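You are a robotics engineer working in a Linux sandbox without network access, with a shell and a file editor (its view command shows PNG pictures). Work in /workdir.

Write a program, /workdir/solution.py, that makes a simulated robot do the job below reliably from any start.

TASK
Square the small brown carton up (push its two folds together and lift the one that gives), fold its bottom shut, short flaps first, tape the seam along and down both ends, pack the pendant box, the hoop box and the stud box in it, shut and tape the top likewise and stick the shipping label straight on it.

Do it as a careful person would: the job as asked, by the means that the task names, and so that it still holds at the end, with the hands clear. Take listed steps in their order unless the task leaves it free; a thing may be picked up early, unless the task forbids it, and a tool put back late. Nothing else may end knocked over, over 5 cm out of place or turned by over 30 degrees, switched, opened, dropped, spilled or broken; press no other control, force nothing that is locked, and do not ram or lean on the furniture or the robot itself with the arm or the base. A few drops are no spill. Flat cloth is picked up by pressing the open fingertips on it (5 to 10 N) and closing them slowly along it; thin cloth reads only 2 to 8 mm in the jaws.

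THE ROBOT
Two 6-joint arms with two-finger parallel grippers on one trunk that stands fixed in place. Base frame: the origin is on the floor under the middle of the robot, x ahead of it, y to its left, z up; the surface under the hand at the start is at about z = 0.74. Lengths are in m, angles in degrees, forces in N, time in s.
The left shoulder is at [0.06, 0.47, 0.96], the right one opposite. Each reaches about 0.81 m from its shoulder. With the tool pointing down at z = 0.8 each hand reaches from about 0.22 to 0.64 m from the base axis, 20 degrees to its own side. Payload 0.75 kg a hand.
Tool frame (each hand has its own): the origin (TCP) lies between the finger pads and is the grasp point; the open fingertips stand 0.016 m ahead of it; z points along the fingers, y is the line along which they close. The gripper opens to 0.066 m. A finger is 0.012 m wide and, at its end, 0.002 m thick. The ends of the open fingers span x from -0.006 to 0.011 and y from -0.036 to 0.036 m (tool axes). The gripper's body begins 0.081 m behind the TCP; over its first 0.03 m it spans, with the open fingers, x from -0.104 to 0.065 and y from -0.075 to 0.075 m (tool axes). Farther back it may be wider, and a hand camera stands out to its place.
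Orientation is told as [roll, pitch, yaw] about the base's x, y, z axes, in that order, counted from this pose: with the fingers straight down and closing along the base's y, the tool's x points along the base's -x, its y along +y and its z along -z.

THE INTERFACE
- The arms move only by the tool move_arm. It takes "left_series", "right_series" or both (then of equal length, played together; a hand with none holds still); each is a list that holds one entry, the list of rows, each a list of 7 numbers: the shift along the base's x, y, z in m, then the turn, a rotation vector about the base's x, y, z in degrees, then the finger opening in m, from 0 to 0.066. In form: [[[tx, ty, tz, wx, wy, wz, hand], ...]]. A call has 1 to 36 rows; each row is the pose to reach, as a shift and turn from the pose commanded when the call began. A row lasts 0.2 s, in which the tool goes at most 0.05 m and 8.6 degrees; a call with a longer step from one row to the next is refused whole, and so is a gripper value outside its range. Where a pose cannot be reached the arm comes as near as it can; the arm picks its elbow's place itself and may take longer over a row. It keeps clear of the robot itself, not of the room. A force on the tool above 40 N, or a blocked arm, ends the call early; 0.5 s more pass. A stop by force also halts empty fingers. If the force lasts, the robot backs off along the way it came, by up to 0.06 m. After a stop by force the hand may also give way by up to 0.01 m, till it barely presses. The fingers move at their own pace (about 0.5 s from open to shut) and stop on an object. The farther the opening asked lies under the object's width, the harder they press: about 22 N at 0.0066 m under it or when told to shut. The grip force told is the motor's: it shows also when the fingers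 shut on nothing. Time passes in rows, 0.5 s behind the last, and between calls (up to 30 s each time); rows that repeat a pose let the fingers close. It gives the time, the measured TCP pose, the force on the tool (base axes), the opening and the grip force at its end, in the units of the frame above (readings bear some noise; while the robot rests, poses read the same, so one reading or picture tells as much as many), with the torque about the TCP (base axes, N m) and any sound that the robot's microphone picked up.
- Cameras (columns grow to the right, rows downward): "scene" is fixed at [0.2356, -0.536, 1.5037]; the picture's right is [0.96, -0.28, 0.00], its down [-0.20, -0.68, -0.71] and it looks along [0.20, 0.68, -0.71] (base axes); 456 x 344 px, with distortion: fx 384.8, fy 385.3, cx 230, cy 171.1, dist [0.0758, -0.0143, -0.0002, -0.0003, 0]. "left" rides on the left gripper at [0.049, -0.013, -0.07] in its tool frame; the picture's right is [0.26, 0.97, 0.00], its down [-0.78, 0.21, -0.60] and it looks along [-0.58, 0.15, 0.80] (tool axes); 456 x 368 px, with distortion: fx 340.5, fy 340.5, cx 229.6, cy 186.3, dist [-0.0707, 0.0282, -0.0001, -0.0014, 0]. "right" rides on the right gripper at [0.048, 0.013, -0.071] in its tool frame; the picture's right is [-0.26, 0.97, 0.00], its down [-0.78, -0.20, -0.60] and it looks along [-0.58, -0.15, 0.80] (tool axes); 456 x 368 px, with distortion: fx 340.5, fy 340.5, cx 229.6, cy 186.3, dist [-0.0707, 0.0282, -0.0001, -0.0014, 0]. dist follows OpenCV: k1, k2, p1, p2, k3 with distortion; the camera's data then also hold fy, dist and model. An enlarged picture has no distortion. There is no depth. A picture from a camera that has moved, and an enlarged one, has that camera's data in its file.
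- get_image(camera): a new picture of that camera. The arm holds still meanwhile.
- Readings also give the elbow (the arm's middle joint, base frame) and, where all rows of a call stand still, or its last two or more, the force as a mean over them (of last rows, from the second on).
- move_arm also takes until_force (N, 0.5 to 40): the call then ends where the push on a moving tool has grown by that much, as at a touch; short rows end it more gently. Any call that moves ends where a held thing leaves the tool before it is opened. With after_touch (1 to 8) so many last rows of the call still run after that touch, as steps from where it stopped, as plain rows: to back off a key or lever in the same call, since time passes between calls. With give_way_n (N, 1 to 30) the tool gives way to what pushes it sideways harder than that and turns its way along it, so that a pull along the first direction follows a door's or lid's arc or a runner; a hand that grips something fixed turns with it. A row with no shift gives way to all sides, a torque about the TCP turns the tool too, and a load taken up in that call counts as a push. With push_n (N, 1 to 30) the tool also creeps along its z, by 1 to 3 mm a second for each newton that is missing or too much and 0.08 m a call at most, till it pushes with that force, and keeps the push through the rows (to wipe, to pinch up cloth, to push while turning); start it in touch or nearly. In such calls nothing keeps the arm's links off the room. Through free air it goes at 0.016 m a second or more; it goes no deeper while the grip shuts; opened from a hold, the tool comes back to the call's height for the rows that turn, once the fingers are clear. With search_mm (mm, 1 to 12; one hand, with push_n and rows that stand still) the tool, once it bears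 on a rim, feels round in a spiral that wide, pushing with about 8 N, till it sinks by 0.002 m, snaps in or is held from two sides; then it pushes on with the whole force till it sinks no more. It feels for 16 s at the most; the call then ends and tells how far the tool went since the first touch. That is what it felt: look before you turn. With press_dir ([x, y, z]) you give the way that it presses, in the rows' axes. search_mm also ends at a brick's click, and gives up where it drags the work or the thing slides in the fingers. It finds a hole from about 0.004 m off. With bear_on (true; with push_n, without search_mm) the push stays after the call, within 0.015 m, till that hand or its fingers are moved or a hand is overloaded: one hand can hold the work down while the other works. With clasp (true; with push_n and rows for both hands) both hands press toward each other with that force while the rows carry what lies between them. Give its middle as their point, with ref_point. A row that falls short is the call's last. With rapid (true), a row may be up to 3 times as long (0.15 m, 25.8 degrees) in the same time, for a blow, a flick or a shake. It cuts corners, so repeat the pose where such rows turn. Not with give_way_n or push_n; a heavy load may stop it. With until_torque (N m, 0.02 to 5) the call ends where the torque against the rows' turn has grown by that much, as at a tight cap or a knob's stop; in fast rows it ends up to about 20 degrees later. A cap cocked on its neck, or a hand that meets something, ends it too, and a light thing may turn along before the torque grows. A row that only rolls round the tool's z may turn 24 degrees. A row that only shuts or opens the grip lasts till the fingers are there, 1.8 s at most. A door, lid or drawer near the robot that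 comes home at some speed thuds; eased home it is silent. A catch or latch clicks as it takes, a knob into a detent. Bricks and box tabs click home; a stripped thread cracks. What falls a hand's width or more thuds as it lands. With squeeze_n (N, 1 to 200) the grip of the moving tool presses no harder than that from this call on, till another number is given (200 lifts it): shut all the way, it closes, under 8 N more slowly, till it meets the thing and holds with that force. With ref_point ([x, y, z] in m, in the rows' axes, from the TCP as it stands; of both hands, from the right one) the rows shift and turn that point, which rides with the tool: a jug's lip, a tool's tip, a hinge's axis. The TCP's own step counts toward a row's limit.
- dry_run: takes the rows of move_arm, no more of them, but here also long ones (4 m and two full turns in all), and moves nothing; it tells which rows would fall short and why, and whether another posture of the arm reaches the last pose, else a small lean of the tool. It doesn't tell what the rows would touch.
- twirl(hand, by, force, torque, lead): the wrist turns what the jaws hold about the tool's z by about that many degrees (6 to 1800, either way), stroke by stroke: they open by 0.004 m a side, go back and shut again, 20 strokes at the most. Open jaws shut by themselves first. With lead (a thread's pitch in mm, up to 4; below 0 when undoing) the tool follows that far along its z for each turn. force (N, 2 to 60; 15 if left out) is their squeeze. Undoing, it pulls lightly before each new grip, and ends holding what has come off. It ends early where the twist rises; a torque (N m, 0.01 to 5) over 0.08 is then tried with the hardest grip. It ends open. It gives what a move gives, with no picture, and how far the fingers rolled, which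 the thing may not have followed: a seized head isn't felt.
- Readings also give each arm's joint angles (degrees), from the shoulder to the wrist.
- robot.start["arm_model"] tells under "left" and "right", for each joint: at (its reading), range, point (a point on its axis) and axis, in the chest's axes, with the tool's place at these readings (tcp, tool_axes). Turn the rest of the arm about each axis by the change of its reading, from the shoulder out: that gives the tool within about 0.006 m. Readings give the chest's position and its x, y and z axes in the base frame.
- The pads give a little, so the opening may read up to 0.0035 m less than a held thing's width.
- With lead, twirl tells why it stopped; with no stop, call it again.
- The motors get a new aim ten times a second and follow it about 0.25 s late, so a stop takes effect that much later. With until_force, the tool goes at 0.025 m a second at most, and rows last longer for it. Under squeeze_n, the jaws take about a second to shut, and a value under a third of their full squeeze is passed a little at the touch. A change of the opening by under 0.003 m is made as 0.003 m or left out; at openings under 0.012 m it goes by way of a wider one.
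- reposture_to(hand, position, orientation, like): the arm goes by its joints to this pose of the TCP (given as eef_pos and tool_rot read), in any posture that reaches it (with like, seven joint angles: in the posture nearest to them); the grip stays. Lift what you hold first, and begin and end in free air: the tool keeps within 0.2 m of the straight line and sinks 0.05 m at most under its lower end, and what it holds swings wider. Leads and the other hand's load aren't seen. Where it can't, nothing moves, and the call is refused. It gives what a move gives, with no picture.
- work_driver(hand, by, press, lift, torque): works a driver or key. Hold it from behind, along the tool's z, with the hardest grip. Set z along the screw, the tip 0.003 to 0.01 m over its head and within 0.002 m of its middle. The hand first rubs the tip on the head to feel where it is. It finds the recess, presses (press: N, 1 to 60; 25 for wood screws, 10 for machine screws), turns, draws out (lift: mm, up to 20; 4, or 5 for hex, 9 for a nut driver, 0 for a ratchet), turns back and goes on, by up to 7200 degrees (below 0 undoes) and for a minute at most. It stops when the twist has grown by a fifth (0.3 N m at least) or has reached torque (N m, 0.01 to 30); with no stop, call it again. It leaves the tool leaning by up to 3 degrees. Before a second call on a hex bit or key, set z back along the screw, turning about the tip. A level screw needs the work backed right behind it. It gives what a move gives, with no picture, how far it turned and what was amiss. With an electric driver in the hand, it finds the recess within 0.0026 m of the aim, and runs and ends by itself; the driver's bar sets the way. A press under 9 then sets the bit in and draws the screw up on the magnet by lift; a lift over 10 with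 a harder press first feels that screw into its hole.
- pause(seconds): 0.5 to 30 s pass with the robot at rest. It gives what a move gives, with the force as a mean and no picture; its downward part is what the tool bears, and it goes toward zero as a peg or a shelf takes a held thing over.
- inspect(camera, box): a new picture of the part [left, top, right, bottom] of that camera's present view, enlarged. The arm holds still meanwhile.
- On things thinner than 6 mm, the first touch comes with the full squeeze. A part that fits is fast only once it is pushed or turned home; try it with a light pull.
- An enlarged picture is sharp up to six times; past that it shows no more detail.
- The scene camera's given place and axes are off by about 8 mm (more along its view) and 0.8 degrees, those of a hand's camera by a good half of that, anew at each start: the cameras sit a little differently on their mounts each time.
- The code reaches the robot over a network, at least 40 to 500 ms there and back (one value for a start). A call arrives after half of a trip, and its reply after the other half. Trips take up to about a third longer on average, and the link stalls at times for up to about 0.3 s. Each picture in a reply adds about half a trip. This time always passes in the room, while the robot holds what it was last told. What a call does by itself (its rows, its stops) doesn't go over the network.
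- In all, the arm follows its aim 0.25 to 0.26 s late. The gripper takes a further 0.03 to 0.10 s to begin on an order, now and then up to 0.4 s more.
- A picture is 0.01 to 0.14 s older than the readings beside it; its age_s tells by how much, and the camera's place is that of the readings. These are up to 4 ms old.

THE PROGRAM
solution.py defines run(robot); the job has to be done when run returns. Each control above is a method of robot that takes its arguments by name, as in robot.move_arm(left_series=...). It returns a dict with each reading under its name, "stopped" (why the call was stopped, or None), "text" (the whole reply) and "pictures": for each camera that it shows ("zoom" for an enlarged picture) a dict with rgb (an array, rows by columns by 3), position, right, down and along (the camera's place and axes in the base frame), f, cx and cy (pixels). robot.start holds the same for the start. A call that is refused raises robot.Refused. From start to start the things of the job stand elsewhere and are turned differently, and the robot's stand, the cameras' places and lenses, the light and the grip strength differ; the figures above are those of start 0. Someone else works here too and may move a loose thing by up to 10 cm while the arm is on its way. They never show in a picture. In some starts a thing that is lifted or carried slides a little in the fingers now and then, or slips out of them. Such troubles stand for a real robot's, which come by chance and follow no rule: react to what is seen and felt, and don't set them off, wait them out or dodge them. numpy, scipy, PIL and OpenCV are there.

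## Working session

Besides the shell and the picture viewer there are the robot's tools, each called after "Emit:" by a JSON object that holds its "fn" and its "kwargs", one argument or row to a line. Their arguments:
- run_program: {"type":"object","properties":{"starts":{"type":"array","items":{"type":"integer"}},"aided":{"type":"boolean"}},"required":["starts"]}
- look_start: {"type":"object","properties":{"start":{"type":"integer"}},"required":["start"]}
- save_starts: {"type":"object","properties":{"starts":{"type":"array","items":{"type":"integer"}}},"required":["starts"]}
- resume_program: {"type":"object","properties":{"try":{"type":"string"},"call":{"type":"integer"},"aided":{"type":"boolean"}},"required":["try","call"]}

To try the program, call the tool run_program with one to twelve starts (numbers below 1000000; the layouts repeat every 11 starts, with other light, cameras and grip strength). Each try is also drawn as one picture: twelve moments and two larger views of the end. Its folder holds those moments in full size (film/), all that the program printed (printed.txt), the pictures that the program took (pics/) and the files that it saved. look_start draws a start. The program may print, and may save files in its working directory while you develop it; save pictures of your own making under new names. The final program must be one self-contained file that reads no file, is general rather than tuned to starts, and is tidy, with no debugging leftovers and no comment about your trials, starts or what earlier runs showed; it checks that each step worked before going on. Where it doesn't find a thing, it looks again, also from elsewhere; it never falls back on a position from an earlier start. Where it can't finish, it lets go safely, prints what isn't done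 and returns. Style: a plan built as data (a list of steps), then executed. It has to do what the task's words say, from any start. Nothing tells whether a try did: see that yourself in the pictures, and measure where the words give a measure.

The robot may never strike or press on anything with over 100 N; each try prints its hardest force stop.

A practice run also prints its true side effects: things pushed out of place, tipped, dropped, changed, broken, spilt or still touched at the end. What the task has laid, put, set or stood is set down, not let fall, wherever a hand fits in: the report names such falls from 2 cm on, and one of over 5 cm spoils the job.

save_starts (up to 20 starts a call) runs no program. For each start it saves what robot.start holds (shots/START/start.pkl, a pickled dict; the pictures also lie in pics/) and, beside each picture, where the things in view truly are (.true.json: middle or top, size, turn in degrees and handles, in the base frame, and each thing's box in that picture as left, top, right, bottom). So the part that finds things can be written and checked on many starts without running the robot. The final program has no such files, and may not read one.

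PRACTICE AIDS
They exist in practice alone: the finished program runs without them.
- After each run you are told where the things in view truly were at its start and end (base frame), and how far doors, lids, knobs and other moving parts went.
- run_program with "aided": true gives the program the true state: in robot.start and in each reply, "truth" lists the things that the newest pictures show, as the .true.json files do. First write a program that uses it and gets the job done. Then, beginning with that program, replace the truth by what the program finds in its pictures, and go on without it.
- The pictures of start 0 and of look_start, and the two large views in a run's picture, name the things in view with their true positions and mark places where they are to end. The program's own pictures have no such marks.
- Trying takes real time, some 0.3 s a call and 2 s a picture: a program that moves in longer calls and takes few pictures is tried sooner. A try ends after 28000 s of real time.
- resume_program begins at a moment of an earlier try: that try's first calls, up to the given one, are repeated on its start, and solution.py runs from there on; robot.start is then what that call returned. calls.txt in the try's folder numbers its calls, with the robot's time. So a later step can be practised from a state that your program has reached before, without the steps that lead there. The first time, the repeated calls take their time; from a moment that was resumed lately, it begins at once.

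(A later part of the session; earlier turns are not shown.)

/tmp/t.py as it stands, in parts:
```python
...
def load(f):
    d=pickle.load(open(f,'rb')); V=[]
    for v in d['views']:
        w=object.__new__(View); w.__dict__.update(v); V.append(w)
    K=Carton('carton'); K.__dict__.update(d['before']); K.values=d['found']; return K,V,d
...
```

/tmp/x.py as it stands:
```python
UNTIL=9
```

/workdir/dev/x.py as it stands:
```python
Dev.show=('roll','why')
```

```bash
cd /workdir; cat dev/aid.py | head -150; cat dev/harness.py; cat dev/dig.py
```

```text
"""practice aids: truth, marks, logs"""
import pickle, sys, glob, os, time, traceback
import numpy as np
np.set_printoptions(precision=3,suppress=True,linewidth=190)
for f in sorted(glob.glob('/workdir/src/[a-y]_*.py')): exec(compile(open(f).read(),f,'exec'))
class Dev: n=0; truth={}; gauge=(0,np.zeros(3)); data=[]; job=None; use_truth=(); finds=0; keep=True; verbose=(); show=(); tell=repr
def to_kin(t):
    t=dict(t); M=spin(Dev.gauge[0])
    for k in ('centre','top','pivot','handles'):
        if k in t: t[k]=np.array(t[k])@M.T+Dev.gauge[1]
    if 'axis' in t: t['axis']=M@t['axis']
    if 'yaw' in t: t['yaw']+=Dev.gauge[0]
    return t
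def T_(name): return to_kin(Dev.truth[name])
_call=Bot.call
def call(s,name,**a):
    r=_call(s,name,**a); Dev.n+=1
    for t in r.get('truth') or []: Dev.truth[t['name'].replace('small brown ','')]=dict(t,n=Dev.n)
    for l in r['text'].split('\n'):
        if l and 'left_eef_pos' in r and not l.startswith(('left_','right_','time_s','chest','left joints allow','right joints allow','stopped: None','stops so far','taken')): print('   #',Dev.n,l[:130])
    return r
Bot.call=call
Hand.__repr__=lambda s:f"{s.side[0]} {s.pos} lag {np.round(s.lag*1000).astype(int)} F {np.round(s.force).astype(int)} w {s.width:.4f}"
def carton_from(truth):
    E={k[7:]:v for k,v in truth.items() if k.startswith('carton ') and 'pivot' in v}
    phi=[(180-v['now'] if k=='back wall' else v['now']) for k,v in E.items() if 'wall' in k]
    phi=phi[0] if phi else 90.
    c,s=cos(phi),sin(phi); a=np.array([0.1,0,0]); b=0.075*np.array([c,0,s]); v=np.array([0,1.,0]); n=np.array([s,0,-c])
    M={'right wall':(a-b,-v),'back wall':(a+b,-v),'left wall':(b-a,-v)}
    for nm,sg in (('bottom',-1),('top',1)):
        M[f'front {nm} flap']=(-b+sg*0.0457*v-[0,0,0.0015],sg*a/0.1); M[f'back {nm} flap']=(b+sg*0.0457*v+[0,0,0.002],-sg*a/0.1)
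        M[f'left {nm} flap']=(-a+sg*0.0418*v-0.002*n,-sg*b/0.075); M[f'right {nm} flap']=(a+sg*0.0418*v+0.002*n,sg*b/0.075)
    P=np.array([M[k][0] for k in E]); Q=np.array([E[k]['pivot'] for k in E])
    R=Rotation.align_vectors(np.vstack([Q-Q.mean(0),[0.03*np.array(E[k]['axis']) for k in E]]),np.vstack([P-P.mean(0),[0.03*M[k][1] for k in E]]))[0].as_matrix()
    return Q.mean(0)-R@P.mean(0),R,phi,{k:v['now'] for k,v in E.items() if 'flap' in k}
def true_carton():
    n=max(v['n'] for k,v in Dev.truth.items() if k.startswith('carton') and 'pivot' in v)
    return carton_from({k:to_kin(v) for k,v in Dev.truth.items() if v['n']>=n-2})
def true_values(th):
    if isinstance(th,Box): t=T_(th.name); return np.r_[t['centre'][:2],th.values[2]+wrap(t['yaw']-th.values[2],180)]
    if isinstance(th,Label): t=T_('shipping label'); return np.r_[t['centre'][:2],th.values[2]+wrap(t['yaw']+90-th.values[2],180)]
    if isinstance(th,Gun): t=T_('red tape gun'); return np.r_[(t['centre']+spin(t['yaw'])@[.0335,.01,0])[:2],t['yaw']]
    o,R,phi,fl=true_carton()
    if isinstance(th,Blank): return np.r_[(o-R@(0.075*np.array([cos(phi),0,sin(phi)])))[:2],heading(R[:,0]),phi]
    end='top' if R[2,1]>0 else 'bottom'; su=np.sign(R[:,0]@th.axes[:,0]); sn=np.sign(R[:,2]@np.cross(UP,su*R[:,0]))
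    names=['left','right'][::int(su)]+['front','back'][::int(sn)]
    return np.r_[o[:2],heading(su*R[:,0]),phi if su*sn>0 else 180-phi,[fl.get(f'{k} {end} flap',np.nan) for k in names]]
def C(tag='',look=True):
    """prints the true state of the carton"""
    if 'FAKE' in globals(): return
    if look: Dev.job.bot.call('get_image',camera='scene')
    try: o,R,phi,fl=true_carton()
    except Exception: return print('  ',tag,'no truth')
    tip=np.degrees(np.arccos(abs(R[2]).max())); print(f" {tag} c",o,f'yaw {heading(R[:,0]):.0f}'+f' tip {tip:.0f}'*int(tip>1.5)+f' phi {phi:.0f}',' '.join(f"{k[0]}{k.split()[1][0].replace('b','B')}:{v:.0f}" for k,v in sorted(fl.items()) if abs(v)>2.5))
def Z(point,radius):
    if 'FAKE' not in globals(): Dev.job.eyes.zoom(np.array(point),radius)
def flat(v): return {k:(x.side if k=='hand' and x else x) for k,x in v.__dict__.items() if k not in('tones','slopes','hues')}
def watch(cls):
    inner=cls.update
    def update(th,views,*a,**k):
        before=dict(th.__dict__); t=time.process_time(); ok=inner(th,views,*a,**k)
        try: tv=true_values(th)
        except Exception: tv=None
        Dev.finds+=1
        if Dev.keep and len(views)<10: pickle.dump(dict(cls=type(th).__name__,before=before,views=[flat(v) for v in views],true=tv,found=th.values),open(f'find_{Dev.finds:03d}.pkl','wb'))
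        if len(views)<10:
            e='' if tv is None else np.round(np.nan_to_num(np.r_[(th.values-tv)[:2]*1000,wrap((th.values-tv)[2:])])).astype(int).tolist()
            print(f"  f{Dev.finds} {th.name[:6]} {''.join(v.hand.side[0] if v.hand else 's' for v in views)} q{th.quality:.2f}{'' if ok else ' NOT FOUND'}",th.values[:2],np.round(th.values[2:]).astype(int).tolist(),'err',e,f'{time.process_time()-t:.0f}s')
        if type(th).__name__ in Dev.use_truth and tv is not None: th.values=np.where(np.isnan(tv),th.values,tv); return True
        return ok
    cls.update=update
if 'FAKE' not in globals():
    watch(Thing); Label.update=(lambda u:lambda th,*a,**k:(u(th,*a,**k),len(a[0])<10 and print('   refined',(th.values-true_values(th))*[1000,1000,1]))[0])(Label.update); _rf=Carton.read_fold
    def rf(th,v,k,*a):
        _rf(th,v,k,*a)
        try: print(f'  fold {k}: {th.folds[k]:.0f} true {true_values(th)[4+k]:.0f}')
        except Exception: print(f'  fold {k}: {th.folds[k]:.0f}')
    Carton.read_fold=rf
_play=Bot.play
def play_(s,tracks,*a,**o):
    ok=_play(s,tracks,*a,**o)
    st=[f for f in traceback.extract_stack() if '/src/' in f.filename]; names={f.name for f in st}
    if names&set(Dev.verbose) and not names&{"touch","feel","settle","travel"} and 'FAKE' not in globals():
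        f=[f for f in st if '/a_' not in f.filename][-1]; C(f'{Dev.n} {f.name[:6]}:{f.lineno} '+' '.join(map(Dev.tell,tracks))+' |')
    return ok
Bot.play=play_
_hop=Bot.hop; _mj=Bot.move_joints
def mj(s,h,goal):
    n=Dev.n; t=time.process_time(); q=h.q; _mj(s,h,goal)
    if time.process_time()-t>0.3 and 'plan' in Dev.show: print('   plan',[f.name for f in traceback.extract_stack() if '/src/' in f.filename][:2],h.side,q.round(),goal.round(),Dev.n-n,'hops %.1fs'%(time.process_time()-t))
Bot.move_joints=mj
def after(cls,name):
    inner=getattr(cls,name)
    def f(s,h,*a,**k):
        n=Dev.n; r=inner(s,h,*a,**k)
        if {f.name for f in traceback.extract_stack()}&set(Dev.verbose): C(f'{Dev.n} {name}({Dev.n-n}) {h} |')
        return r
    setattr(cls,name,f)
after(Bot,'touch'); after(Job,'feel'); after(Bot,'settle')
_pl=View.place
def pl(v,e):
    if not any(v is w for w in Dev.views): Dev.views=Dev.views[-3:]+[v]
    return _pl(v,e)
View.place=pl; Dev.views=[]
def draw(views,solids,name):
    out=[]
    for v in views:
        im=cv2.resize(v.rgb,None,fx=1.5,fy=1.5,interpolation=cv2.INTER_CUBIC)
        for p in v.project(Edges(solids,v.eye,0.003).points(corners_of(solids))): cv2.circle(im,tuple(((p+.5)*1.5-.5).clip(-999,9999).round().astype(int)),1,(0,255,255),-1)
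        out.append(cv2.copyMakeBorder(im,0,560-im.shape[0],0,0,0))
    cv2.imwrite(f'{name}_{Dev.n}.png',np.hstack(out)[...,::-1]); pickle.dump([flat(v) for v in views],open(f'{name}_{Dev.n}.pkl','wb'))
def G_(tag=''):
    """prints where the roller truly is"""
    if 'FAKE' in globals(): return
    J=Dev.job; hub,A=J.held_gun(); t=T_('red tape gun'); c=t['centre']; h=t['handles'][0]
    def res(x):
        R=turn(x)@A
        return np.r_[(c+R@[-0.0934,-0.017,0]-h)/0.0005,(np.degrees(np.arccos(R[2,2]))-t['tilt'])/0.4,wrap(heading(R[:,0])-t['yaw'])*np.hypot(R[0,0],R[1,0])/0.5,x/4]
    x=least_squares(res,np.zeros(3),loss='soft_l1').x; G=turn(x)@A; r=c+G@(ROLLER+[.0335,.01,0]); K=J.carton
    print('  ',tag,'roller',np.round(1000*(r-K.centre-0.006*UP)@K.axes).astype(int),'err',np.round(1000*(hub+A@ROLLER-r)@K.axes).astype(int),(-x@K.axes).round().astype(int),'th %.0f'%atan(G[:,0]@K.axes[:,0],-G[2,0]),'axis u,z',np.degrees(G[:,2]@K.axes)[[0,2]].round().astype(int))
if hasattr(Job,'sight_gun'):
    _sg=Job.sight_gun
    def sg(s,v,sp):
        if 'FAKE' in globals(): return
        _sg(s,v,sp); draw([v],placed(GUN,*s.held_gun()),'gun'); G_('sight grip %s tau %.0f'%(s.gun_grip[0],atan(s.gun_grip[1][0,2],-s.gun_grip[1][2,2])))
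    _tg=Job.take_gun
    def tg(s):
        _tg(s)
        if 'FAKE' not in globals(): s.eyes.look(s.left); G_('taken, grip %.0f'%s.left.reading('grip_force'))
    Job.take_gun=tg; Job.sight_gun=sg; _roll=Job.roll
    def roll(s,*a):
        _roll(s,*a)
        if 'roll' in Dev.show and 'FAKE' not in globals(): Z(s.on_carton(a[-1][0]*.8,0,0.05),0.2); G_(f'{Dev.n} {np.round(a[-1],3)} F {s.left.force.round()}')
    Job.roll=roll
KEYS=('command','way','sag','w','p','R','q','offset','load','taken')
def freeze(x):
    if isinstance(x,(Thing,Block)): return ('obj',type(x).__name__,dict(x.__dict__))
    if isinstance(x,Hand): return ('hand',x.side)
    if isinstance(x,dict): return {k:freeze(v) for k,v in x.items()}
    if isinstance(x,tuple): return tuple(map(freeze,x))
    return x
def thaw(x,job):
    if isinstance(x,tuple) and x and isinstance(x[0],str) and x[0]=='obj': o=object.__new__(globals()[x[1]]); o.__dict__.update(x[2]); return o
    if isinstance(x,tuple) and x and isinstance(x[0],str) and x[0]=='hand': return getattr(job,x[1])
    if isinstance(x,dict): return {k:thaw(v,job) for k,v in x.items()}
    if isinstance(x,tuple): return tuple(thaw(v,job) for v in x)
    return x
def key(last): return '%.2f_%.4f_%.4f'%(last['time_s'],last['left_eef_pos'][0],last['right_eef_pos'][1])
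def mark(job,k):
import sys; sys.path.insert(0,'/workdir/dev')
exec(open('/workdir/dev/aid.py').read())
exec(open('/workdir/dev/x.py').read())
"""dig.py run : digest of the logs;  dig.py run/start call before after : lines round a call"""
import re,glob,sys,numpy as np
def short(l,w=150): return re.sub(r'\[ ','[',re.sub(r'(?<!\d)0\.','.',re.sub(r' +',' ',l))).strip()[:w]
if len(sys.argv)>2:
    r,s=sys.argv[1].split('/'); L=open(glob.glob(f'/workdir/runs/{r}_start{s}/log.txt')[0]).read().split('\n')
    i=next(k for k,l in enumerate(L) if re.search(sys.argv[2],l)); b,a=map(int,sys.argv[3:5])
    print(*[short(l,170) for l in L[max(0,i-b):i+a+1] if 'heard: rip' not in l],sep='\n'); sys.exit()
for f in sorted(glob.glob(f'/workdir/runs/{sys.argv[1]}*/log.txt')):
    L=open(f).read().split('\n'); print('--',f.split('/')[-2]); seam=[]; step=''; bad=[]; box=''
    for l in L:
        if l.startswith('=='): step=l.split()[1]
        m=re.match(r' +\d+ \[(.*?)\] F .* roller \[(.*?)\]',l)
        if m: seam.append((np.array(m[1].split(),float),np.array(m[2].split(),int)))
        if 'sight grip' in l: seam=[]
        if "'end_tape'" in l and seam and l.startswith('=='):
            W=[[r for a,r in seam if len(a)==4 and a[3]*e>5] for e in (1,-1)]; T=[r[1] for a,r in seam if len(a)==5]
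            print('  tape',*[f"wall n{[int(r[1]) for r in w[-6::2]]} z{min(r[2] for r in w)}" for w in W if w],'top',list(map(int,T)))
        m=re.match(r'  f(\d+) (\S+).* q(\S+) .*err \[(.*?)\]',l)
        if m and 'NOT' not in l:
            e=np.array(m[4].split(','),int)
            if abs(e[:2]).max()>6 or abs(e[2])>4: bad.append(f'{step}:f{m[1]}{m[2][:2]}{e[:3].tolist()}'.replace(' ',''))
        if 'NOT FOUND' in l: bad.append(f'{step}:{l.split()[0]}{l.split()[1][:2]}?')
        if ('   #' in l and not re.search('heard: (rip|snap)|hardest press|stopped',l)) or l.startswith('roll:'): print(' ',step,short(l,110))
        if '| pend' in l: box=short(l)
        if l.startswith('    label'): box+=' '+short(l,34)
    print(' ',box); bad and print('  finds',*bad)
```

```bash
cd /workdir; python3 dev/dig.py 109/75 'f55 ' 12 22; echo; python3 dev/dig.py 109/76 'f67 ' 8 6; echo;  python3 dev/dig.py 109/66 'f51 ' 5 5; sed -n 150,220p dev/aid.py
```

```text
f51 pendan r q.84 [.309 -.491] [89] err [1, -1, 0] 0s
== 22 ('pack', 'pendant box', 1) done: call 729 t 994 rss 198
c [.367 -.025 .787] yaw -92 phi 88 bB:90 fB:90 lB:90 rB:90
| pend [79 20 24] y2 t0 a0
== 23 ('place_for_packing',) done: call 731 t 995 rss 198
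f52 carton s q.63 [.367 -.025] [-92, 94, 0, 0, 2, 0] err [0, 0, 0, 1, 0, 0, 1, 0] 0s
f53 hoop b r q.85 [.307 -.602] [89] err [2, 0, -1] 0s
== 24 ('pack', 'hoop box', -1) done: call 765 t 1044 rss 198
c [.366 -.019 .787] yaw -92 phi 88 bB:90 fB:90 lB:90
| pend [72 21 24] y2 t0 a28 | hoop [-78 22 24] y3 t0 a0
== 25 ('place_for_packing',) done: call 767 t 1045 rss 198
f54 carton s q.58 [.366 -.021] [-93, 92, 0, 1, 1, 0] err [0, -1, -2, 0, 0, 1, 0, 0] 0s
f55 stud b sr q.83 [.31 -.378] [90] err [1, 0, 1] 0s
RETRY 781 ('pack', 'stud box', 0) Failed('the stud box is not in the hand') j:46
c [.366 -.019 .787] yaw -92 phi 88 bB:90 fB:90
== 25 ('place_for_packing',) done: call 788 t 1070 rss 195
f56 carton s q.61 [.366 -.019] [-91, 93, 1, -1, 2, 0] err [0, -203, -2, 3, 0, 0, 0, 0] 0s
f57 stud b sr q.44 [.594 .186] [68] err [296, 653, -21] 1s
RETRY 793 ('pack', 'stud box', 0) Failed('no hand gets at the stud box') j:41 e:200 e:179 e:196
c [.366 -.019 .787] yaw -92 phi 88 bB:90 rB:90
== 25 ('place_for_packing',) done: call 800 t 1084 rss 195
f58 carton s q.60 [.367 -.019] [-91, 93, 1, -1, 2, 0] err [0, -203, -3, 3, 0, 0, 0, 0] 0s
why: no ik at first pose [.587 .167 .843]
why: no ik at first pose [.601 .204 .843]
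STOP 801 ('pack', 'stud box', 0) Failed('no hand gets at the stud box') j:41 e:200 e:179 e:196
c [.367 .184 .871] yaw 91 phi 90


c [.369 -.022 .788] yaw -91 phi 89 fB:90 lB:90 rB:90
| pend [62 25 24] y4 t0 a0 | hoop [-70 0 25] y13 t0 a0
== 25 ('place_for_packing',) done: call 798 t 1194 rss 258
f65 carton s q.70 [.369 -.02 ] [-91, 90, 0, 2, 1, 0] err [1, 2, 0, 0, 0, 2, 0, -1] 0s
f66 stud b r q.85 [.288 -.49 ] [89] err [4, 2, 0] 0s
== 26 ('pack', 'stud box', 0) done: call 824 t 1232 rss 258
c [.369 -.02 .788] yaw -91 phi 89 fB:90 lB:90 rB:90
| pend [70 25 24] y3 t0 a0 | hoop [-64 -1 25] y13 t0 a0 | stud [0 17 24] y-0 t0 a0
f67 carton s q.68 [.369 -.019] [-90, 91, -1, 1, 1, 1] err [-2, -202, 0, 1, 0, 0, 0, 0] 0s
f68 carton slr q.67 [.369 -.019] [-90, 91, -1, 1, 1, 1] err [1, 1, 0, 0, -1, 1, 0, 0] 1s
f69 carton slr q.66 [.399 .122] [-102, 90, 1, 0, 0, 1] err [1, 3, 0, -1, 1, 0, 0, 0] 1s
== 27 ('place_for_folding',) done: call 854 t 1270 rss 258
f70 carton slr q.58 [.398 .12 ] [-103, 91, 0, 0, 1, 0] err [0, 2, 0, 1, 0, 0, 0, 0] 1s
== 28 ('fold_short_flaps',) done: call 881 t 1308 rss 258
f71 carton slr q.67 [.398 .119] [-103, 91, 50, 91, 0, 1] err [0, 0, 0, 0, -2, 0, 0, 0] 1s

f49 carton s q.55 [.368 -.024] [-90, 90, -1, 0, 1, -1] err [-1, 0, 1, 0, -1, 0, 0, -2] 0s
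f50 stud b r q.86 [.322 -.486] [90] err [2, 1, 0] 0s
== 26 ('pack', 'stud box', 0) done: call 671 t 965 rss 196
c [.369 -.024 .788] yaw -91 phi 90 bB:90 fB:90 lB:90
| pend [67 26 24] y8 t0 a0 | hoop [-72 22 24] y0 t0 a0 | stud [-2 18 22] y0 t4 a0
f51 carton s q.59 [.369 -.024] [-90, 90, 0, 0, 0, 0] err [-1, -81, 0, 0, 0, 0, 0, 0] 0s
f52 carton slr q.59 [.368 -.024] [-90, 90, 0, 0, 1, -1] err [-1, 0, 1, 0, 0, 0, 0, -1] 1s
f53 carton slr q.55 [.399 .12 ] [-102, 90, 1, 0, 0, 0] err [-1, 1, 0, 0, 1, 0, 0, 0] 1s
== 27 ('place_for_folding',) done: call 702 t 1007 rss 193
f54 carton slr q.52 [.399 .119] [-103, 91, 0, 1, 0, -1] err [-1, 1, 0, 1, 0, 1, 0, -1] 1s
== 28 ('fold_short_flaps',) done: call 729 t 1049 rss 205
    pickle.dump(dict(k=k,dev={a:getattr(Dev,a) for a in('n','truth','gauge','finds')},errors=job.eyes.errors,blocks=freeze(B.blocks),job=freeze({a:v for a,v in job.__dict__.items() if a not in('bot','eyes','hands','left','right')}),**{h.side:{a:getattr(h,a) for a in KEYS} for h in B.hands}),open(f'mark_{k:02d}_{key(B.last)}.pkl','wb'))
def restore(job,f):
    d=pickle.load(open(f,'rb')); d['dev']['n']+=Dev.n
    for a,v in d['dev'].items(): setattr(Dev,a,v)
    job.__dict__.update(thaw(d['job'],job)); job.bot.blocks=thaw(d['blocks'],job); job.eyes.errors=d['errors']; job.eyes.whole.place(d['errors'])
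    for h in job.hands:
        h.__dict__.update(d[h.side])
        if not len(h.load): h.load=NOTHING
    for b in job.bot.blocks.values(): b.centre=np.atleast_2d(b.centre)[:,:2]; b.axes=b.axes[:2,:2]
    for n,b in job.boxes.items(): b.hue=BOX_HUES[n]
    job.left.taken=job.left.taken or (getattr(job,'gun_taken',None) if len(job.left.load) else None)
    return d['k']+1
def set_gauge(job):
    th=[*job.boxes.values(),job.label,job.gun,job.blank]; P=np.array([true_values(t) for t in th[:5]]); Q=np.array([t.values[:2] for t in th[:5]]); P=P[:,:2]
    a,b=P-P.mean(0),Q-Q.mean(0); ang=atan((a[:,0]*b[:,1]-a[:,1]*b[:,0]).sum(),(a*b).sum()); Dev.gauge=ang,np.r_[Q.mean(0)-spin(ang)[:2,:2]@P.mean(0),0]
    print('gauge %.1f'%ang,Dev.gauge[1],*[f'| {t.name[:4]} q{t.quality:.2f} {1000*norm((t.values-true_values(t))[:2]):.0f}mm {wrap((t.values-true_values(t))[2]):.0f}d' for t in th])
def run(robot):
    if 'FAKE' in globals(): return run_(robot)
    out=sys.stdout; sys.stdout=open('log.txt','w',buffering=1)
    try: run_(robot)
    finally: sys.stdout=out; print(*[l[:200] for l in open('log.txt').read().split('\n') if l.startswith(('STOP','RETRY','END'))],sep='\n')
def run_(robot):
    job=Dev.job=Job(robot); first=0
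    if robot.start['time_s']>0 and 'FAKE' not in globals():
        me=np.array([float(x) for x in key(robot.start).split('_')]); F=sorted(glob.glob('/workdir/runs/*/mark_[0-9]*.pkl'))[::-1]
        D=[abs((np.array([float(x) for x in f[:-4].split('_')[-3:]])-me)*[1,300,300]).sum() for f in F]
        print('resumed',F[int(np.argmin(D))][14:36],'%.2f'%min(D)); first=restore(job,F[int(np.argmin(D))]); first=FIRST or first
    k=first; tries={}
    while k<min(len(STEPS),UNTIL+1):
        try: getattr(job,STEPS[k][1])(*STEPS[k][2:])
        except Exception as e:
            st=STEPS[k][0]; tries[st]=tries.get(st,0)+1; end=not isinstance(e,Failed) or tries[st]>=Dev.attempts or 'FAKE' in globals()
            print('STOP' if end else 'RETRY',Dev.n,STEPS[k][1:],repr(e)[:130],*[f'{os.path.basename(f.filename)[0]}:{f.lineno}' for f in traceback.extract_tb(e.__traceback__)[1:] if '/src/' in f.filename]); C()
            if end: return
            if not job.tape_runs: job.let_go()
            k=[s[0] for s in STEPS].index(st); continue
        if k==0:
            if Dev.truth: set_gauge(job)
            print('edge %.3f'%job.edge,'tip',job.label.tip[:2],'leaflet %.2f display %.2f'%(job.bot.blocks['leaflet'].centre[0,0]-.25,job.bot.blocks['display'].centre[0,0]-.2))
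        mark(job,k)
        if STEPS[k][1] in('pack','stick_label') and 'FAKE' not in globals(): C(); (B_ if STEPS[k][1]=='pack' else L_)()
        k+=1
    print('END t %.0f'%job.bot.last['time_s'])
STEPS=[(n,*s) for n,(w,ss) in enumerate(PLAN) for s in ss]; Dev.attempts=3
def S_(name,nth=0): return [k for k,s in enumerate(STEPS) if s[1]==name][nth]
UNTIL=99; FIRST=None
def why(bot,hand,poses,ignore=(),margin=0.008):
    dense=densify([(poses[0][0],poses[0][1],0)],[poses],0.03,8)[0]; qs=hand.postures(*poses[0][:2])
    if not qs: print('   why: no ik at first pose',poses[0][0])
    for q in qs:
        path=np.array(hand.follow(q,dense)); m,r=hand.balls(path)
        c={n:(round(1000*d.min()),*map(int,np.unravel_index(d.argmin(),d.shape))) for n,b in bot.blocks.items() if n not in ignore for d in [b.distance(m)-r] if d.min()<margin}
        print('   why:',hand.side,len(path),'of',len(dense),'q',path.min(0).round(),path.max(0).round(),c)
_tr=Bot.travel
def tr(s,h,poses,*a):
    if s.posture_for(h,poses,*a) is None: why(s,h,poses,*a)
    return _tr(s,h,poses,*a)
Bot.travel=tr
_ap=Bench.approach
def ap(s,thing,route,options,ignore=(),**k):
    if 'why' in Dev.show and s.choose(route,options,(thing.name,*ignore)) is None:
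        for o in options[:4]: why(s.bot,o[0],route(*o),(thing.name,*ignore))
    return _ap(s,thing,route,options,ignore,**k)
Bench.approach=ap
def B_(tag=''):
    """prints the boxes in the carton's axes"""
    if 'FAKE' in globals(): return
    J=Dev.job; K=J.carton
    print('  ',tag,*[f"| {n[:4]} {np.round(1000*((t['centre']-at_height(K.centre,TABLE))@K.axes)).astype(int)} y{wrap(t['yaw']-K.values[2]-90,180):.0f} t{t['tilt']} a{Dev.n-t['n']}" for n in J.boxes for t in [T_(n)] if norm((t['centre']-K.centre)[:2])<.2])
def L_(tag=''):
```

```bash
cd /workdir; cat > dev/qs.py <<'E'
import re,glob,sys,collections,numpy as np
D=collections.defaultdict(list)
for f in sorted(glob.glob('/workdir/runs/*/log.txt')):
    if int(f.split('/')[-2][:3])<int(sys.argv[1]): continue
    for l in open(f):
        m=re.match(r'  f(\d+) (\S+).* ([slr]*) q(\S+) .*err \[(.*?)\]',l)
        if m:
            e=np.array(m[5].split(','),int); D[m[2][:4], 'NF' if 'NOT' in l else 'bad' if abs(e[:2]).max()>12 else 'ok'].append((float(m[4]),f.split('/')[-2][:3]+'_start'+f.split('/')[-2][9:]+'/'+m[1],m[3]))
for k in sorted(D):
    v=sorted(D[k]); print(k,len(v),np.percentile([a[0] for a in v],[0,3,10,50,100]).round(2), *([f'{a[0]}:{a[1]}:{a[2]}' for a in (v[:4] if k[1]=='ok' else v[-5:])] if k[0]!='cart' else []))
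E
python3 dev/qs.py 100; python3 dev/finds.py 109_start75/57
```

```text
('cart', 'NF') 12 [0.19 0.19 0.19 0.24 0.28]
('cart', 'bad') 12 [0.31 0.34 0.42 0.61 0.73]
('cart', 'ok') 458 [0.41 0.5  0.54 0.62 0.86]
('hoop', 'NF') 2 [0. 0. 0. 0. 0.] 0.0:108_start62/12:s 0.0:109_start72/13:
('hoop', 'bad') 1 [0.76 0.76 0.76 0.76 0.76] 0.76:109_start76/64:r
('hoop', 'ok') 34 [0.71 0.73 0.82 0.85 0.95] 0.71:108_start62/13:slr 0.73:108_start62/14:sr 0.76:108_start57/12:sr 0.81:109_start69/9:sr
('labe', 'NF') 1 [0.42 0.42 0.42 0.42 0.42] 0.42:109_start72/67:s
('labe', 'ok') 24 [0.42 0.62 0.71 0.82 0.95] 0.42:109_start66/65:sr 0.71:108_start56/65:s 0.71:109_start71/72:s 0.72:108_start63/68:s
('pend', 'NF') 1 [0.1 0.1 0.1 0.1 0.1] 0.1:108_start63/10:sr
('pend', 'bad') 3 [0.72 0.72 0.72 0.74 0.82] 0.72:109_start71/39:r 0.74:108_start63/45:r 0.82:109_start69/44:r
('pend', 'ok') 36 [0.6  0.78 0.81 0.86 0.95] 0.6:108_start63/11:slr 0.78:109_start72/39:r 0.8:108_start57/7:sr 0.81:108_start59/12:sl
('stud', 'NF') 1 [0.1 0.1 0.1 0.1 0.1] 0.1:109_start75/12:s
('stud', 'bad') 1 [0.44 0.44 0.44 0.44 0.44] 0.44:109_start75/57:sr
('stud', 'ok') 39 [0.66 0.73 0.84 0.86 0.95] 0.66:109_start71/12:sl 0.71:109_start71/13:sr 0.82:108_start57/11:r 0.83:109_start75/55:sr
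('tape', 'NF') 12 [0.   0.   0.   0.12 0.36] 0.14:109_start71/53:s 0.17:109_start71/55:s 0.21:109_start71/59:s 0.34:108_start57/62:s 0.36:108_start57/60:s
('tape', 'ok') 46 [0.43 0.56 0.62 0.74 0.85] 0.43:109_start71/29:s 0.55:108_start57/66:sl 0.57:108_start57/40:sl 0.61:108_start57/61:sl
109_start75/57 stud box True q0.44 [ 0.594  0.186 68.152] err [296. 653. -21.] true scores [0.0, 0.0] 0.9s
```

View /workdir/pics/m.png

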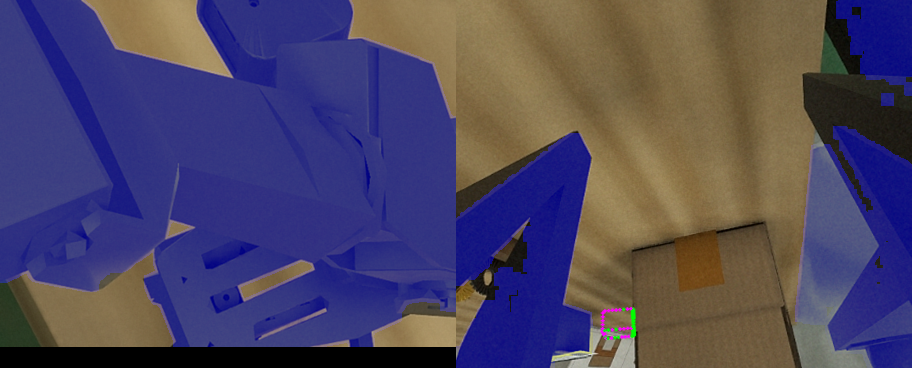

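```bash
cd /workdir; python3 dev/finds.py 109_start69/44 109_start71/39 109_start76/64 108_start63/45; cat dev/finds.py
```

```text
109_start69/44 pendant box True q0.82 [ 0.318 -0.583 90.29 ] err [ 5. 15.  1.] true scores [0.56] 0.3s
109_start71/39 pendant box True q0.72 [ 0.288 -0.581 90.159] err [ 2. 15.  1.] true scores [0.37] 0.2s
109_start76/64 hoop box True q0.76 [ 0.288 -0.581 90.092] err [ 4. 18. -0.] true scores [0.58] 0.2s
108_start63/45 pendant box True q0.74 [ 0.286 -0.472 89.794] err [ 3. 18.  1.] true scores [0.62] 0.2s
"""finds.py run/number ... : redoes a find and draws it"""
FAKE=True
exec(open('/workdir/dev/aid.py').read())
class R_: pass
r=R_(); r.start=pickle.load(open('/workdir/shots/7/start.pkl','rb')); B=Bot(r)
def load(spec):
    run,n=spec.split('/'); d=pickle.load(open(glob.glob(f'/workdir/runs/{run}/find_{int(n):03d}.pkl' if '_' in run else f'/workdir/runs/{run}_*/find_{int(n):03d}.pkl')[0],'rb'))
    th=object.__new__(globals()[d['cls']]); th.__dict__.update(d['before']); V=[]; d['cls']=='Box' and setattr(th,'hue',BOX_HUES[th.name])
    for f in d['views']: v=object.__new__(View); v.__dict__.update(f); v.hand=v.hand and getattr(B,v.hand); V.append(v)
    return th,V,d['true']
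def draw(v,solids,masked=True,scale=1.0):
    im=cv2.resize(v.rgb,None,fx=scale,fy=scale,interpolation=cv2.INTER_CUBIC)
    if masked: im[cv2.resize(v.arms.astype(np.uint8),None,fx=scale,fy=scale)>0,2]=130
    e,px,ac,off,pl=trace(v,solids,0.0015,masked)
    for p,s in zip(px,pl): cv2.circle(im,tuple(int(round(16*k)) for k in (p+.5)*scale-.5),20,(0,255,0) if s>.5 else (255,0,255),-1,cv2.LINE_AA,4)
    return im
def sheet(ims,cols):
    H=max(i.shape[0] for i in ims); W=max(i.shape[1] for i in ims); cols=min(cols,len(ims)); out=np.zeros((H*-(-len(ims)//cols),W*cols,3),np.uint8)
    for k,i in enumerate(ims): out[k//cols*H:k//cols*H+i.shape[0],k%cols*W:k%cols*W+i.shape[1]]=i
    cv2.imwrite('/workdir/pics/m.png',out[...,::-1])
if __name__=='__main__':
    ims=[]
    for spec in sys.argv[1:]:
        th,V,tv=load(spec); t=time.time(); ok=th.update(V); tv=None if tv is None else np.where(np.isnan(tv),th.values,tv)
        print(spec,th.name,ok,'q%.2f'%th.quality,th.values,*(() if tv is None else ('err',np.round(np.r_[(th.values-tv)[:2]*1000,wrap((th.values-tv)[2:])]),'true scores',[round(float(th.score([v],tv)),2) for v in V])),'%.1fs'%(time.time()-t))
        ims+=[draw(v,th.shape(th.values),True) for v in V]
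    sheet(ims[:12],4)
```

View /workdir/pics/m.png

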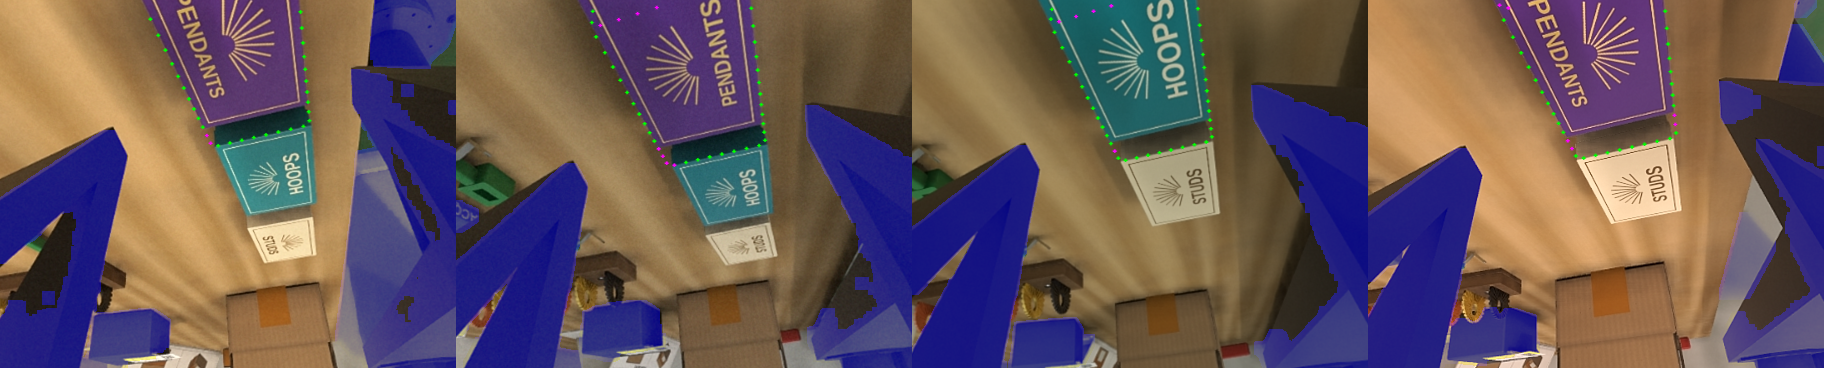

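```bash
cd /workdir; ls runs/109_start75 | grep -v -e find_ -e mark_ -e gun_; python3 dev/dig.py 109/75 'RETRY.*gun' 6 10;  python3 dev/dig.py 109/75 'RETRY.*sprung' 6 10
```

```text
calls.txt
film
film.png
log.txt
pics
printed.txt
solution.py
fold 3: 32 true 33
f36 carton s q.69 [.409 .132] [-104, 87, 89, 88, 53, 34] err [0, -1, 0, 0, 1, -1, 0, 1] 0s
== 11 ('fold_far_flap',) done: call 426 t 613 rss 220
== 12 ('place_for_taping',) done: call 427 t 614 rss 220
f37 tape g s q.73 [.475 .621] [11] err [0, -2, 1] 0s
# 439 stopped in row 8 (left hand): the held thing left the tool; the commanded pose is now the measured one
RETRY 439 ('take_gun',) Failed('stopped in row 8 (left hand): the held thing left the tool; the commanded pose is now the measured one') i:40 a:319 a:298
c [.408 .133 .861] yaw -104 phi 88 fB:53 lB:89
== 12 ('place_for_taping',) done: call 447 t 641 rss 220
f38 tape g s q.76 [.483 .605] [10] err [0, -2, 1] 0s
taken, grip 32 roller [-448 85 -128] err [-4 12 11] [5 0 1] th -18 axis u,z [-11 41]
== 13 ('take_gun',) done: call 463 t 661 rss 189
sight grip [-.088 -.025 -. ] tau 51 roller [135 9 -29] err [-1 -10 -2] [-3 0 -1] th 7 axis u,z [1 -2]
sight grip [-.088 -.027 -.001] tau 54 roller [133 9 -29] err [2 -1 -1] [0 -1 0] th 7 axis u,z [1 -2]
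== 14 ('raise_gun',) done: call 470 t 670 rss 191
f39 carton s q.65 [.409 .132] [-104, 88, 90, 87, 52, 36] err [1, -1, 0, 0, 1, -1, -1, 3] 0s
f40 carton s q.67 [.399 .132] [-102, 88, 90, 90, 90, 89] err [-2, -1, -1, 1, 0, 0, 0, 57] 0s
f19 carton sl q.66 [.357 .044] [-84, 1] err [1, 4, 0, -1] 1s
f20 carton sl q.67 [.351 .04 ] [-85, 1] err [0, -2, 0, -1] 1s
== 3 ('slide_blank',) done: call 186 t 261 rss 191
f21 carton sr q.57 [.355 .049] [-84, 26] err [1, -3, 0, 1] 9s
== 4 ('lift_fold',) done: call 221 t 308 rss 190
f22 carton s q.68 [.345 .163] [-84, 25] err [0, -2, 0, 1] 5s
RETRY 241 ('overbend',) Failed('the carton has sprung back') g:125
c [.351 .096 .774] yaw -84 phi 24
f23 carton s q.76 [.345 .163] [-84, 25] err [0, -1, 0, 1] 0s
== 2 ('see_blank',) done: call 250 t 357 rss 218
f24 carton sl q.71 [.345 .165] [-84, 24] err [0, 0, 0, 0] 1s
f25 carton sl q.54 [.355 .036] [-87, 4] err [0, 0, 1, 0] 9s
== 3 ('slide_blank',) done: call 264 t 383 rss 200
f26 carton sr q.58 [.359 .045] [-87, 20] err [1, 0, 0, 1] 9s
== 4 ('lift_fold',) done: call 300 t 430 rss 191
f27 carton s q.61 [.358 .073] [-87, 82] err [-1, -8, 1, 3] 0s
== 5 ('overbend',) done: call 321 t 465 rss 220
```

```bash
cd /workdir; python3 dev/dig.py 109/75 'RETRY.*stick' 26 3; echo; python3 dev/dig.py 109/66 'RETRY' 5 6; echo; python3 dev/dig.py 109/71 'RETRY' 8 14
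```

```text
fold 3: 90 true 33
== 15 ('hold_top',) done: call 484 t 691 rss 216
487 [.13 -.052 8. ] F [7. -17. -1.] roller [130 1 -50] err [2 -1 -3] [0 -1 0] th 7 axis u,z [0 0]
489 [.116 -.052 8. 3. ] F [-7. 8. -10.] roller [116 6 -45] err [-6 -2 -2] [-1 1 0] th 5 axis u,z [-1 -1]
491 [.116 -.052 8. 6.3 ] F [-8. 9. -9.] roller [115 6 -46] err [-16 -2 0] [0 4 1] th 2 axis u,z [-2 0]
493 [.116 -.006 8. 6.3 ] F [-8. 11. -10.] roller [113 5 0] err [-17 -1 1] [0 5 1] th 2 axis u,z [-2 0]
495 [.135 -.006 8. ] F [8. -17. 2.] roller [142 -2 -6] err [-4 0 0] [0 1 -1] th 9 axis u,z [1 0]
497 [.13 -.052 8. ] F [8. -16. -1.] roller [133 4 -51] err [-3 -3 -1] [-1 1 2] th 8 axis u,z [-2 -1]
499 [.116 -.052 8. 3. ] F [-7. 10. -9.] roller [114 7 -46] err [-4 -3 -1] [-1 1 1] th 4 axis u,z [-1 -1]
501 [.116 -.052 8. 7.8 ] F [-8. 8. -10.] roller [114 9 -49] err [-20 -3 3] [0 6 2] th 1 axis u,z [-3 0]
503 [.116 -.006 8. 7.8 ] F [-10. 9. -10.] roller [112 10 0] err [-20 -3 2] [-1 6 1] th 3 axis u,z [-2 -1]
505 [.135 -.006 8. ] F [9. -18. 3.] roller [140 0 -8] err [-2 -1 1] [0 0 -1] th 8 axis u,z [0 0]
507 [.13 -.052 8. ] F [8. -15. -.] roller [135 5 -54] err [-4 -4 1] [-1 1 2] th 9 axis u,z [-2 -1]
509 [.116 -.052 8. 3. ] F [-7. 9. -9.] roller [113 9 -48] err [-4 -3 1] [-1 1 1] th 4 axis u,z [-1 -1]
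511 [.13 -.052 8. ] F [8. -14. -1.] roller [134 -4 -53] err [-5 -4 1] [-1 1 2] th 9 axis u,z [-2 -1]
513 [.116 -.052 8. 3. ] F [-6. 9. -9.] roller [115 -1 -48] err [-6 -4 1] [-1 2 2] th 5 axis u,z [-3 -1]
515 [.116 -.052 8. 7.8 ] F [-8. 8. -9.] roller [113 -1 -52] err [-20 -3 6] [-1 6 0] th 1 axis u,z [-1 0]
517 [.116 -.006 8. 7.8 ] F [-10. 10. -13.] roller [114 -3 -7] err [-21 -2 6] [-1 6 -1] th 1 axis u,z [0 0]
519 [.135 -.006 8. ] F [8. -17. 3.] roller [141 -7 -8] err [-3 -4 2] [-1 1 2] th 9 axis u,z [-2 -1]
521 [.13 -.052 8. ] F [8. -16. -.] roller [134 -4 -55] err [-5 -4 3] [-1 1 0] th 9 axis u,z [0 -1]
523 [.116 -.052 8. 3. ] F [-6. 8. -9.] roller [114 0 -49] err [-6 -4 3] [-1 1 0] th 5 axis u,z [-1 -1]
525 [.13 -.052 8. ] F [8. -16. -1.] roller [135 2 -55] err [-6 -3 3] [-1 2 0] th 10 axis u,z [0 -1]
527 [.116 -.052 8. 3. ] F [-6. 9. -8.] roller [114 5 -49] err [-6 -4 3] [-1 2 0] th 5 axis u,z [-1 -1]
529 [.116 -.052 8. 9.3 ] F [-9. 7. -11.] roller [113 5 -54] err [-21 -3 9] [-1 6 1] th -1 axis u,z [-2 0]
531 [.116 -.006 8. 9.3 ] F [-12. 9. -15.] roller [113 3 -8] err [-22 -3 8] [0 7 1] th 1 axis u,z [-2 0]
533 [.135 -.006 8. ] F [8. -17. 2.] roller [142 0 -12] err [-5 -4 5] [-1 1 1] th 9 axis u,z [-2 -1]
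RETRY 533 ('start_tape',) Failed('the tape does not stick to the wall') i:171 i:165
c [.399 .136 .861] yaw -101 phi 88 bB:33 fB:90 ft:4 lB:90 rB:90
== 12 ('place_for_taping',) done: call 548 t 760 rss 216
f41 tape g s q.71 [.502 .595] [2] err [1, -2, -1] 0s

== 12 ('place_for_taping',) done: call 370 t 541 rss 227
f35 tape g s q.66 [.491 .52 ] [11] err [-1, 1, 1] 0s
taken, grip 25 roller [-413 130 -126] err [-2 8 9] [3 2 -1] th -27 axis u,z [-19 42]
== 13 ('take_gun',) done: call 389 t 569 rss 222
# 395 stopped (left hand): the arm was blocked; the commanded pose is now the measured one
RETRY 395 ('raise_gun',) Failed('stopped (left hand): the arm was blocked; the commanded pose is now the measured one') i:100 a:374 a:413 a:430
c [.372 .126 .984] yaw -101 phi 90 fB:48
== 12 ('place_for_taping',) done: call 411 t 608 rss 222
f36 tape g s q.70 [.509 .532] [18] err [-1, 2, 1] 0s
taken, grip 25 roller [-428 159 -123] err [1 1 2] [2 0 1] th -29 axis u,z [-17 43]
== 13 ('take_gun',) done: call 426 t 628 rss 184
sight grip [-.09 -.027 -.005] tau 50 roller [140 -10 -18] err [0 -1 -1] [0 0 -2] th 8 axis u,z [2 1]

f55 tape g s q.17 NOT FOUND [.393 .526] [16] err [3, 0, 0] 3s
taken, grip 32 roller [-383 26 -41] err [-6 13 3] [3 2 -1] th -29 axis u,z [-20 43]
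== 33 ('take_gun',) done: call 767 t 1336 rss 223
sight grip [-.08 -.026 -.003] tau 51 roller [131 7 -5] err [0 -8 -3] [-3 0 0] th 9 axis u,z [1 -2]
sight grip [-.08 -.027 -.002] tau 53 roller [133 7 -6] err [-1 -1 -3] [-1 0 0] th 9 axis u,z [1 -2]
== 34 ('raise_gun',) done: call 776 t 1352 rss 190
f56 carton s q.67 [.402 .135] [-103, 90, 87, 89, 50, 35] err [-1, 0, 1, 0, 1, 2, 2, 0] 0s
# 789 stopped in row 17 (right hand): the force on the tool passed its limit at 43 N (the readings are from after the stop); the command
RETRY 789 ('hold_top',) Failed('stopped in row 17 (right hand): the force on the tool passed its limit at 43 N (the readings are from after the stop); the i:124 i:116 a:3
c [.404 .14 .787] yaw -104 phi 90 bt:75 ft:35 lB:90 lt:89 rB:90 rt:89
== 32 ('place_for_taping',) done: call 806 t 1420 rss 219
f57 tape g s q.00 NOT FOUND [.393 .526] [16] err [12, 6, 1] 2s
f58 tape g sl q.79 [.384 .521] [15] err [3, 1, 0] 1s
f59 tape g s q.21 NOT FOUND [.384 .521] [15] err [3, 1, 0] 3s
taken, grip 32 roller [-377 20 -39] err [-7 14 2] [3 3 -1] th -28 axis u,z [-20 43]
== 33 ('take_gun',) done: call 834 t 1469 rss 215
sight grip [-.078 -.025 -.005] tau 50 roller [133 13 -4] err [0 -14 -1] [-4 0 0] th 10 axis u,z [2 -3]
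sight grip [-.078 -.026 -.004] tau 54 roller [133 13 -4] err [-1 -2 -2] [0 0 0] th 10 axis u,z [2 -3]
== 34 ('raise_gun',) done: call 842 t 1483 rss 215
f60 carton s q.66 [.404 .14 ] [-103, 90, 87, 90, 52, 34] err [-1, 0, 1, -1, 0, 2, 3, 0] 0s
# 853 stopped in row 18 (right hand): the force on the tool passed its limit at 40 N (the readings are from after the stop); the command
RETRY 853 ('hold_top',) Failed('stopped in row 18 (right hand): the force on the tool passed its limit at 40 N (the readings are from after the stop); the i:124 i:116 a:3
c [.407 .145 .787] yaw -105 phi 90 bt:76 ft:35 lt:89 rt:89
```

```bash
cd /workdir; ls runs/109_start71/pics | sed -n '1,400p' | awk -F_ '{print $1}' | uniq | tr '\n' ' ' | cut -c1-900; echo; sed -n 785,792p runs/109_start71/calls.txt | cut -c1-200; python3 dev/dig.py 109/71 'RETRY 853' 0 22
```

```text
000 001 008 009 010 011 015 019 021 028 037 041 043 047 052 055 061 065 067 074 083 087 089 093 098 100 1012 1016 1018 1020 1022 1024 1026 1028 1030 1032 1036 1038 1040 1048 1049 1052 1054 1056 1058 1060 1062 1064 1081 1082 1090 1091 1105 1106 110 1115 111 1149 1150 1152 124 129 130 142 143 149 150 164 165 173 174 187 188 192 196 197 206 207 241 242 265 276 289 296 305 306 307 323 324 325 338 339 348 349 355 356 376 384 394 406 407 410 422 426 428 430 432 434 436 438 440 442 445 447 449 451 453 455 457 459 461 463 465 467 471 473 476 483 484 487 489 491 493 495 497 499 501 517 518 528 541 542 543 556 557 558 570 571 572 577 578 585 613 615 621 622 653 655 660 661 681 685 694 695 696 708 709 710 726 727 728 743 744 745 757 758 767 768 774 775 794 801 805 808 814 824 832 833 836 849 869 873 876 882 893 899 900 903 

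785 1378.4 s move_arm
786 1379.5 s move_arm
787 1380.7 s move_arm
788 1381.8 s move_arm
789 1386.0 s move_arm
790 1386.4 s get_image
791 1389.0 s move_arm
792 1391.9 s reposture_to
RETRY 853 ('hold_top',) Failed('stopped in row 18 (right hand): the force on the tool passed its limit at 40 N (the readings are from after the stop); the i:124 i:116 a:3
c [.407 .145 .787] yaw -105 phi 90 bt:76 ft:35 lt:89 rt:89
f61 carton slr q.74 [.407 .146] [-105, 90, 86, 89, 49, 35] err [0, 0, 0, 0, -1, 2, 0, 0] 1s
f62 carton slr q.73 [.398 .121] [-103, 90, 86, 89, 49, 34] err [0, 0, 0, 0, -1, 2, 0, 0] 1s
== 32 ('place_for_taping',) done: call 894 t 1574 rss 190
f63 tape g s q.13 NOT FOUND [.384 .521] [15] err [1, 2, 0] 3s
f64 tape g sl q.78 [.386 .52 ] [15] err [3, 0, 0] 1s
f65 tape g s q.12 NOT FOUND [.386 .52 ] [15] err [3, 0, 0] 2s
taken, grip 32 roller [-383 22 -39] err [-8 16 4] [4 2 -1] th -27 axis u,z [-19 42]
== 33 ('take_gun',) done: call 926 t 1631 rss 224
sight grip [-.078 -.026 -. ] tau 51 roller [130 12 -2] err [1 -10 -3] [-4 -1 2] th 9 axis u,z [0 -3]
sight grip [-.075 -.026 -.001] tau 52 roller [130 12 -2] err [-1 -7 1] [-2 -1 2] th 9 axis u,z [0 -3]
== 34 ('raise_gun',) done: call 934 t 1646 rss 186
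f66 carton s q.70 [.397 .122] [-102, 90, 86, 90, 51, 35] err [-1, 0, 0, 0, -1, 3, 2, 0] 0s
f67 carton s q.77 [.398 .121] [-102, 90, 90, 90, 89, 89] err [-1, -1, 0, 0, 0, 0, 0, -1] 0s
fold 2: 82 true 89
fold 3: 88 true 90
== 35 ('hold_top',) done: call 951 t 1678 rss 215
954 [.13 -.044 8. ] F [7. -14. -5.] roller [128 4 -49] err [1 -5 0] [-2 -1 -1] th 7 axis u,z [1 -2]
956 [.116 -.044 8. 3. ] F [-6. 8. -5.] roller [115 12 -43] err [-3 -8 2] [-3 1 1] th 4 axis u,z [-1 -3]
958 [.116 -.044 8. 6.3 ] F [-6. 6. -6.] roller [115 11 -45] err [-14 -5 4] [-2 4 0] th 2 axis u,z [-1 -2]
```

```bash
cd /workdir; ls runs/109_start71/pics | grep -E '^(79|80|84|86|87)' | tr '\n' ' '; grep -n -E 'get_image|inspect' runs/109_start71/calls.txt | awk -F: '$1>770 && $1<860' | tr '\n' ';' | cut -c1-900; cat dev/mont.py
```

```text
794_zoom.json 794_zoom.png 801_zoom.json 801_zoom.png 805_zoom.json 805_zoom.png 808_left.json 808_left.png 849_scene.json 849_scene.png 869_zoom.json 869_zoom.png 873_zoom.json 873_zoom.png 876_left.json 876_left.png 773:773 1347.2 s get_image;774:774 1348.4 s inspect;777:777 1352.4 s inspect;790:790 1386.4 s get_image;810:810 1426.1 s inspect;814:814 1434.2 s inspect;817:817 1438.0 s get_image;823:823 1447.6 s inspect;833:833 1467.3 s get_image;839:839 1478.5 s get_image;840:840 1479.7 s inspect;843:843 1483.5 s inspect;854:854 1505.7 s get_image;
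import sys,glob
from PIL import Image, ImageDraw
def mont(fs,cols=3,out='/workdir/pics/m.png',scale=1.0):
    ims=[Image.open(f).convert('RGB') for f in fs]
    W=int(max(i.width for i in ims)*scale);H=int(max(i.height for i in ims)*scale)
    cols=min(cols,len(ims))
    im=Image.new('RGB',(W*cols,H*((len(ims)+cols-1)//cols)))
    for k,(f,i) in enumerate(zip(fs,ims)):
        i=i.resize((int(i.width*scale),int(i.height*scale)),Image.LANCZOS)
        ImageDraw.Draw(i).text((3,3),f.split('/')[-1][:-4],fill=(255,255,0))
        im.paste(i,((k%cols)*W,(k//cols)*H))
    im.save(out)
if __name__=='__main__':
    mont(sys.argv[3:],int(sys.argv[1]),scale=float(sys.argv[2]))
```

```bash
cd /workdir; python3 - <<'E'
from PIL import Image
import json
print(json.load(open('runs/109_start71/pics/849_scene.json')).keys())
a=Image.open('runs/109_start71/pics/849_scene.png'); print(a.size)
E
python3 dev/mont.py 3 1.2 runs/109_start71/pics/{775_*,849_scene}.png runs/109_start71/pics/836*.png
```

```text
dict_keys(['position', 'right', 'down', 'along', 'f', 'cx', 'cy', 'fy', 'dist', 'model', 'age_s'])
(456, 344)
```

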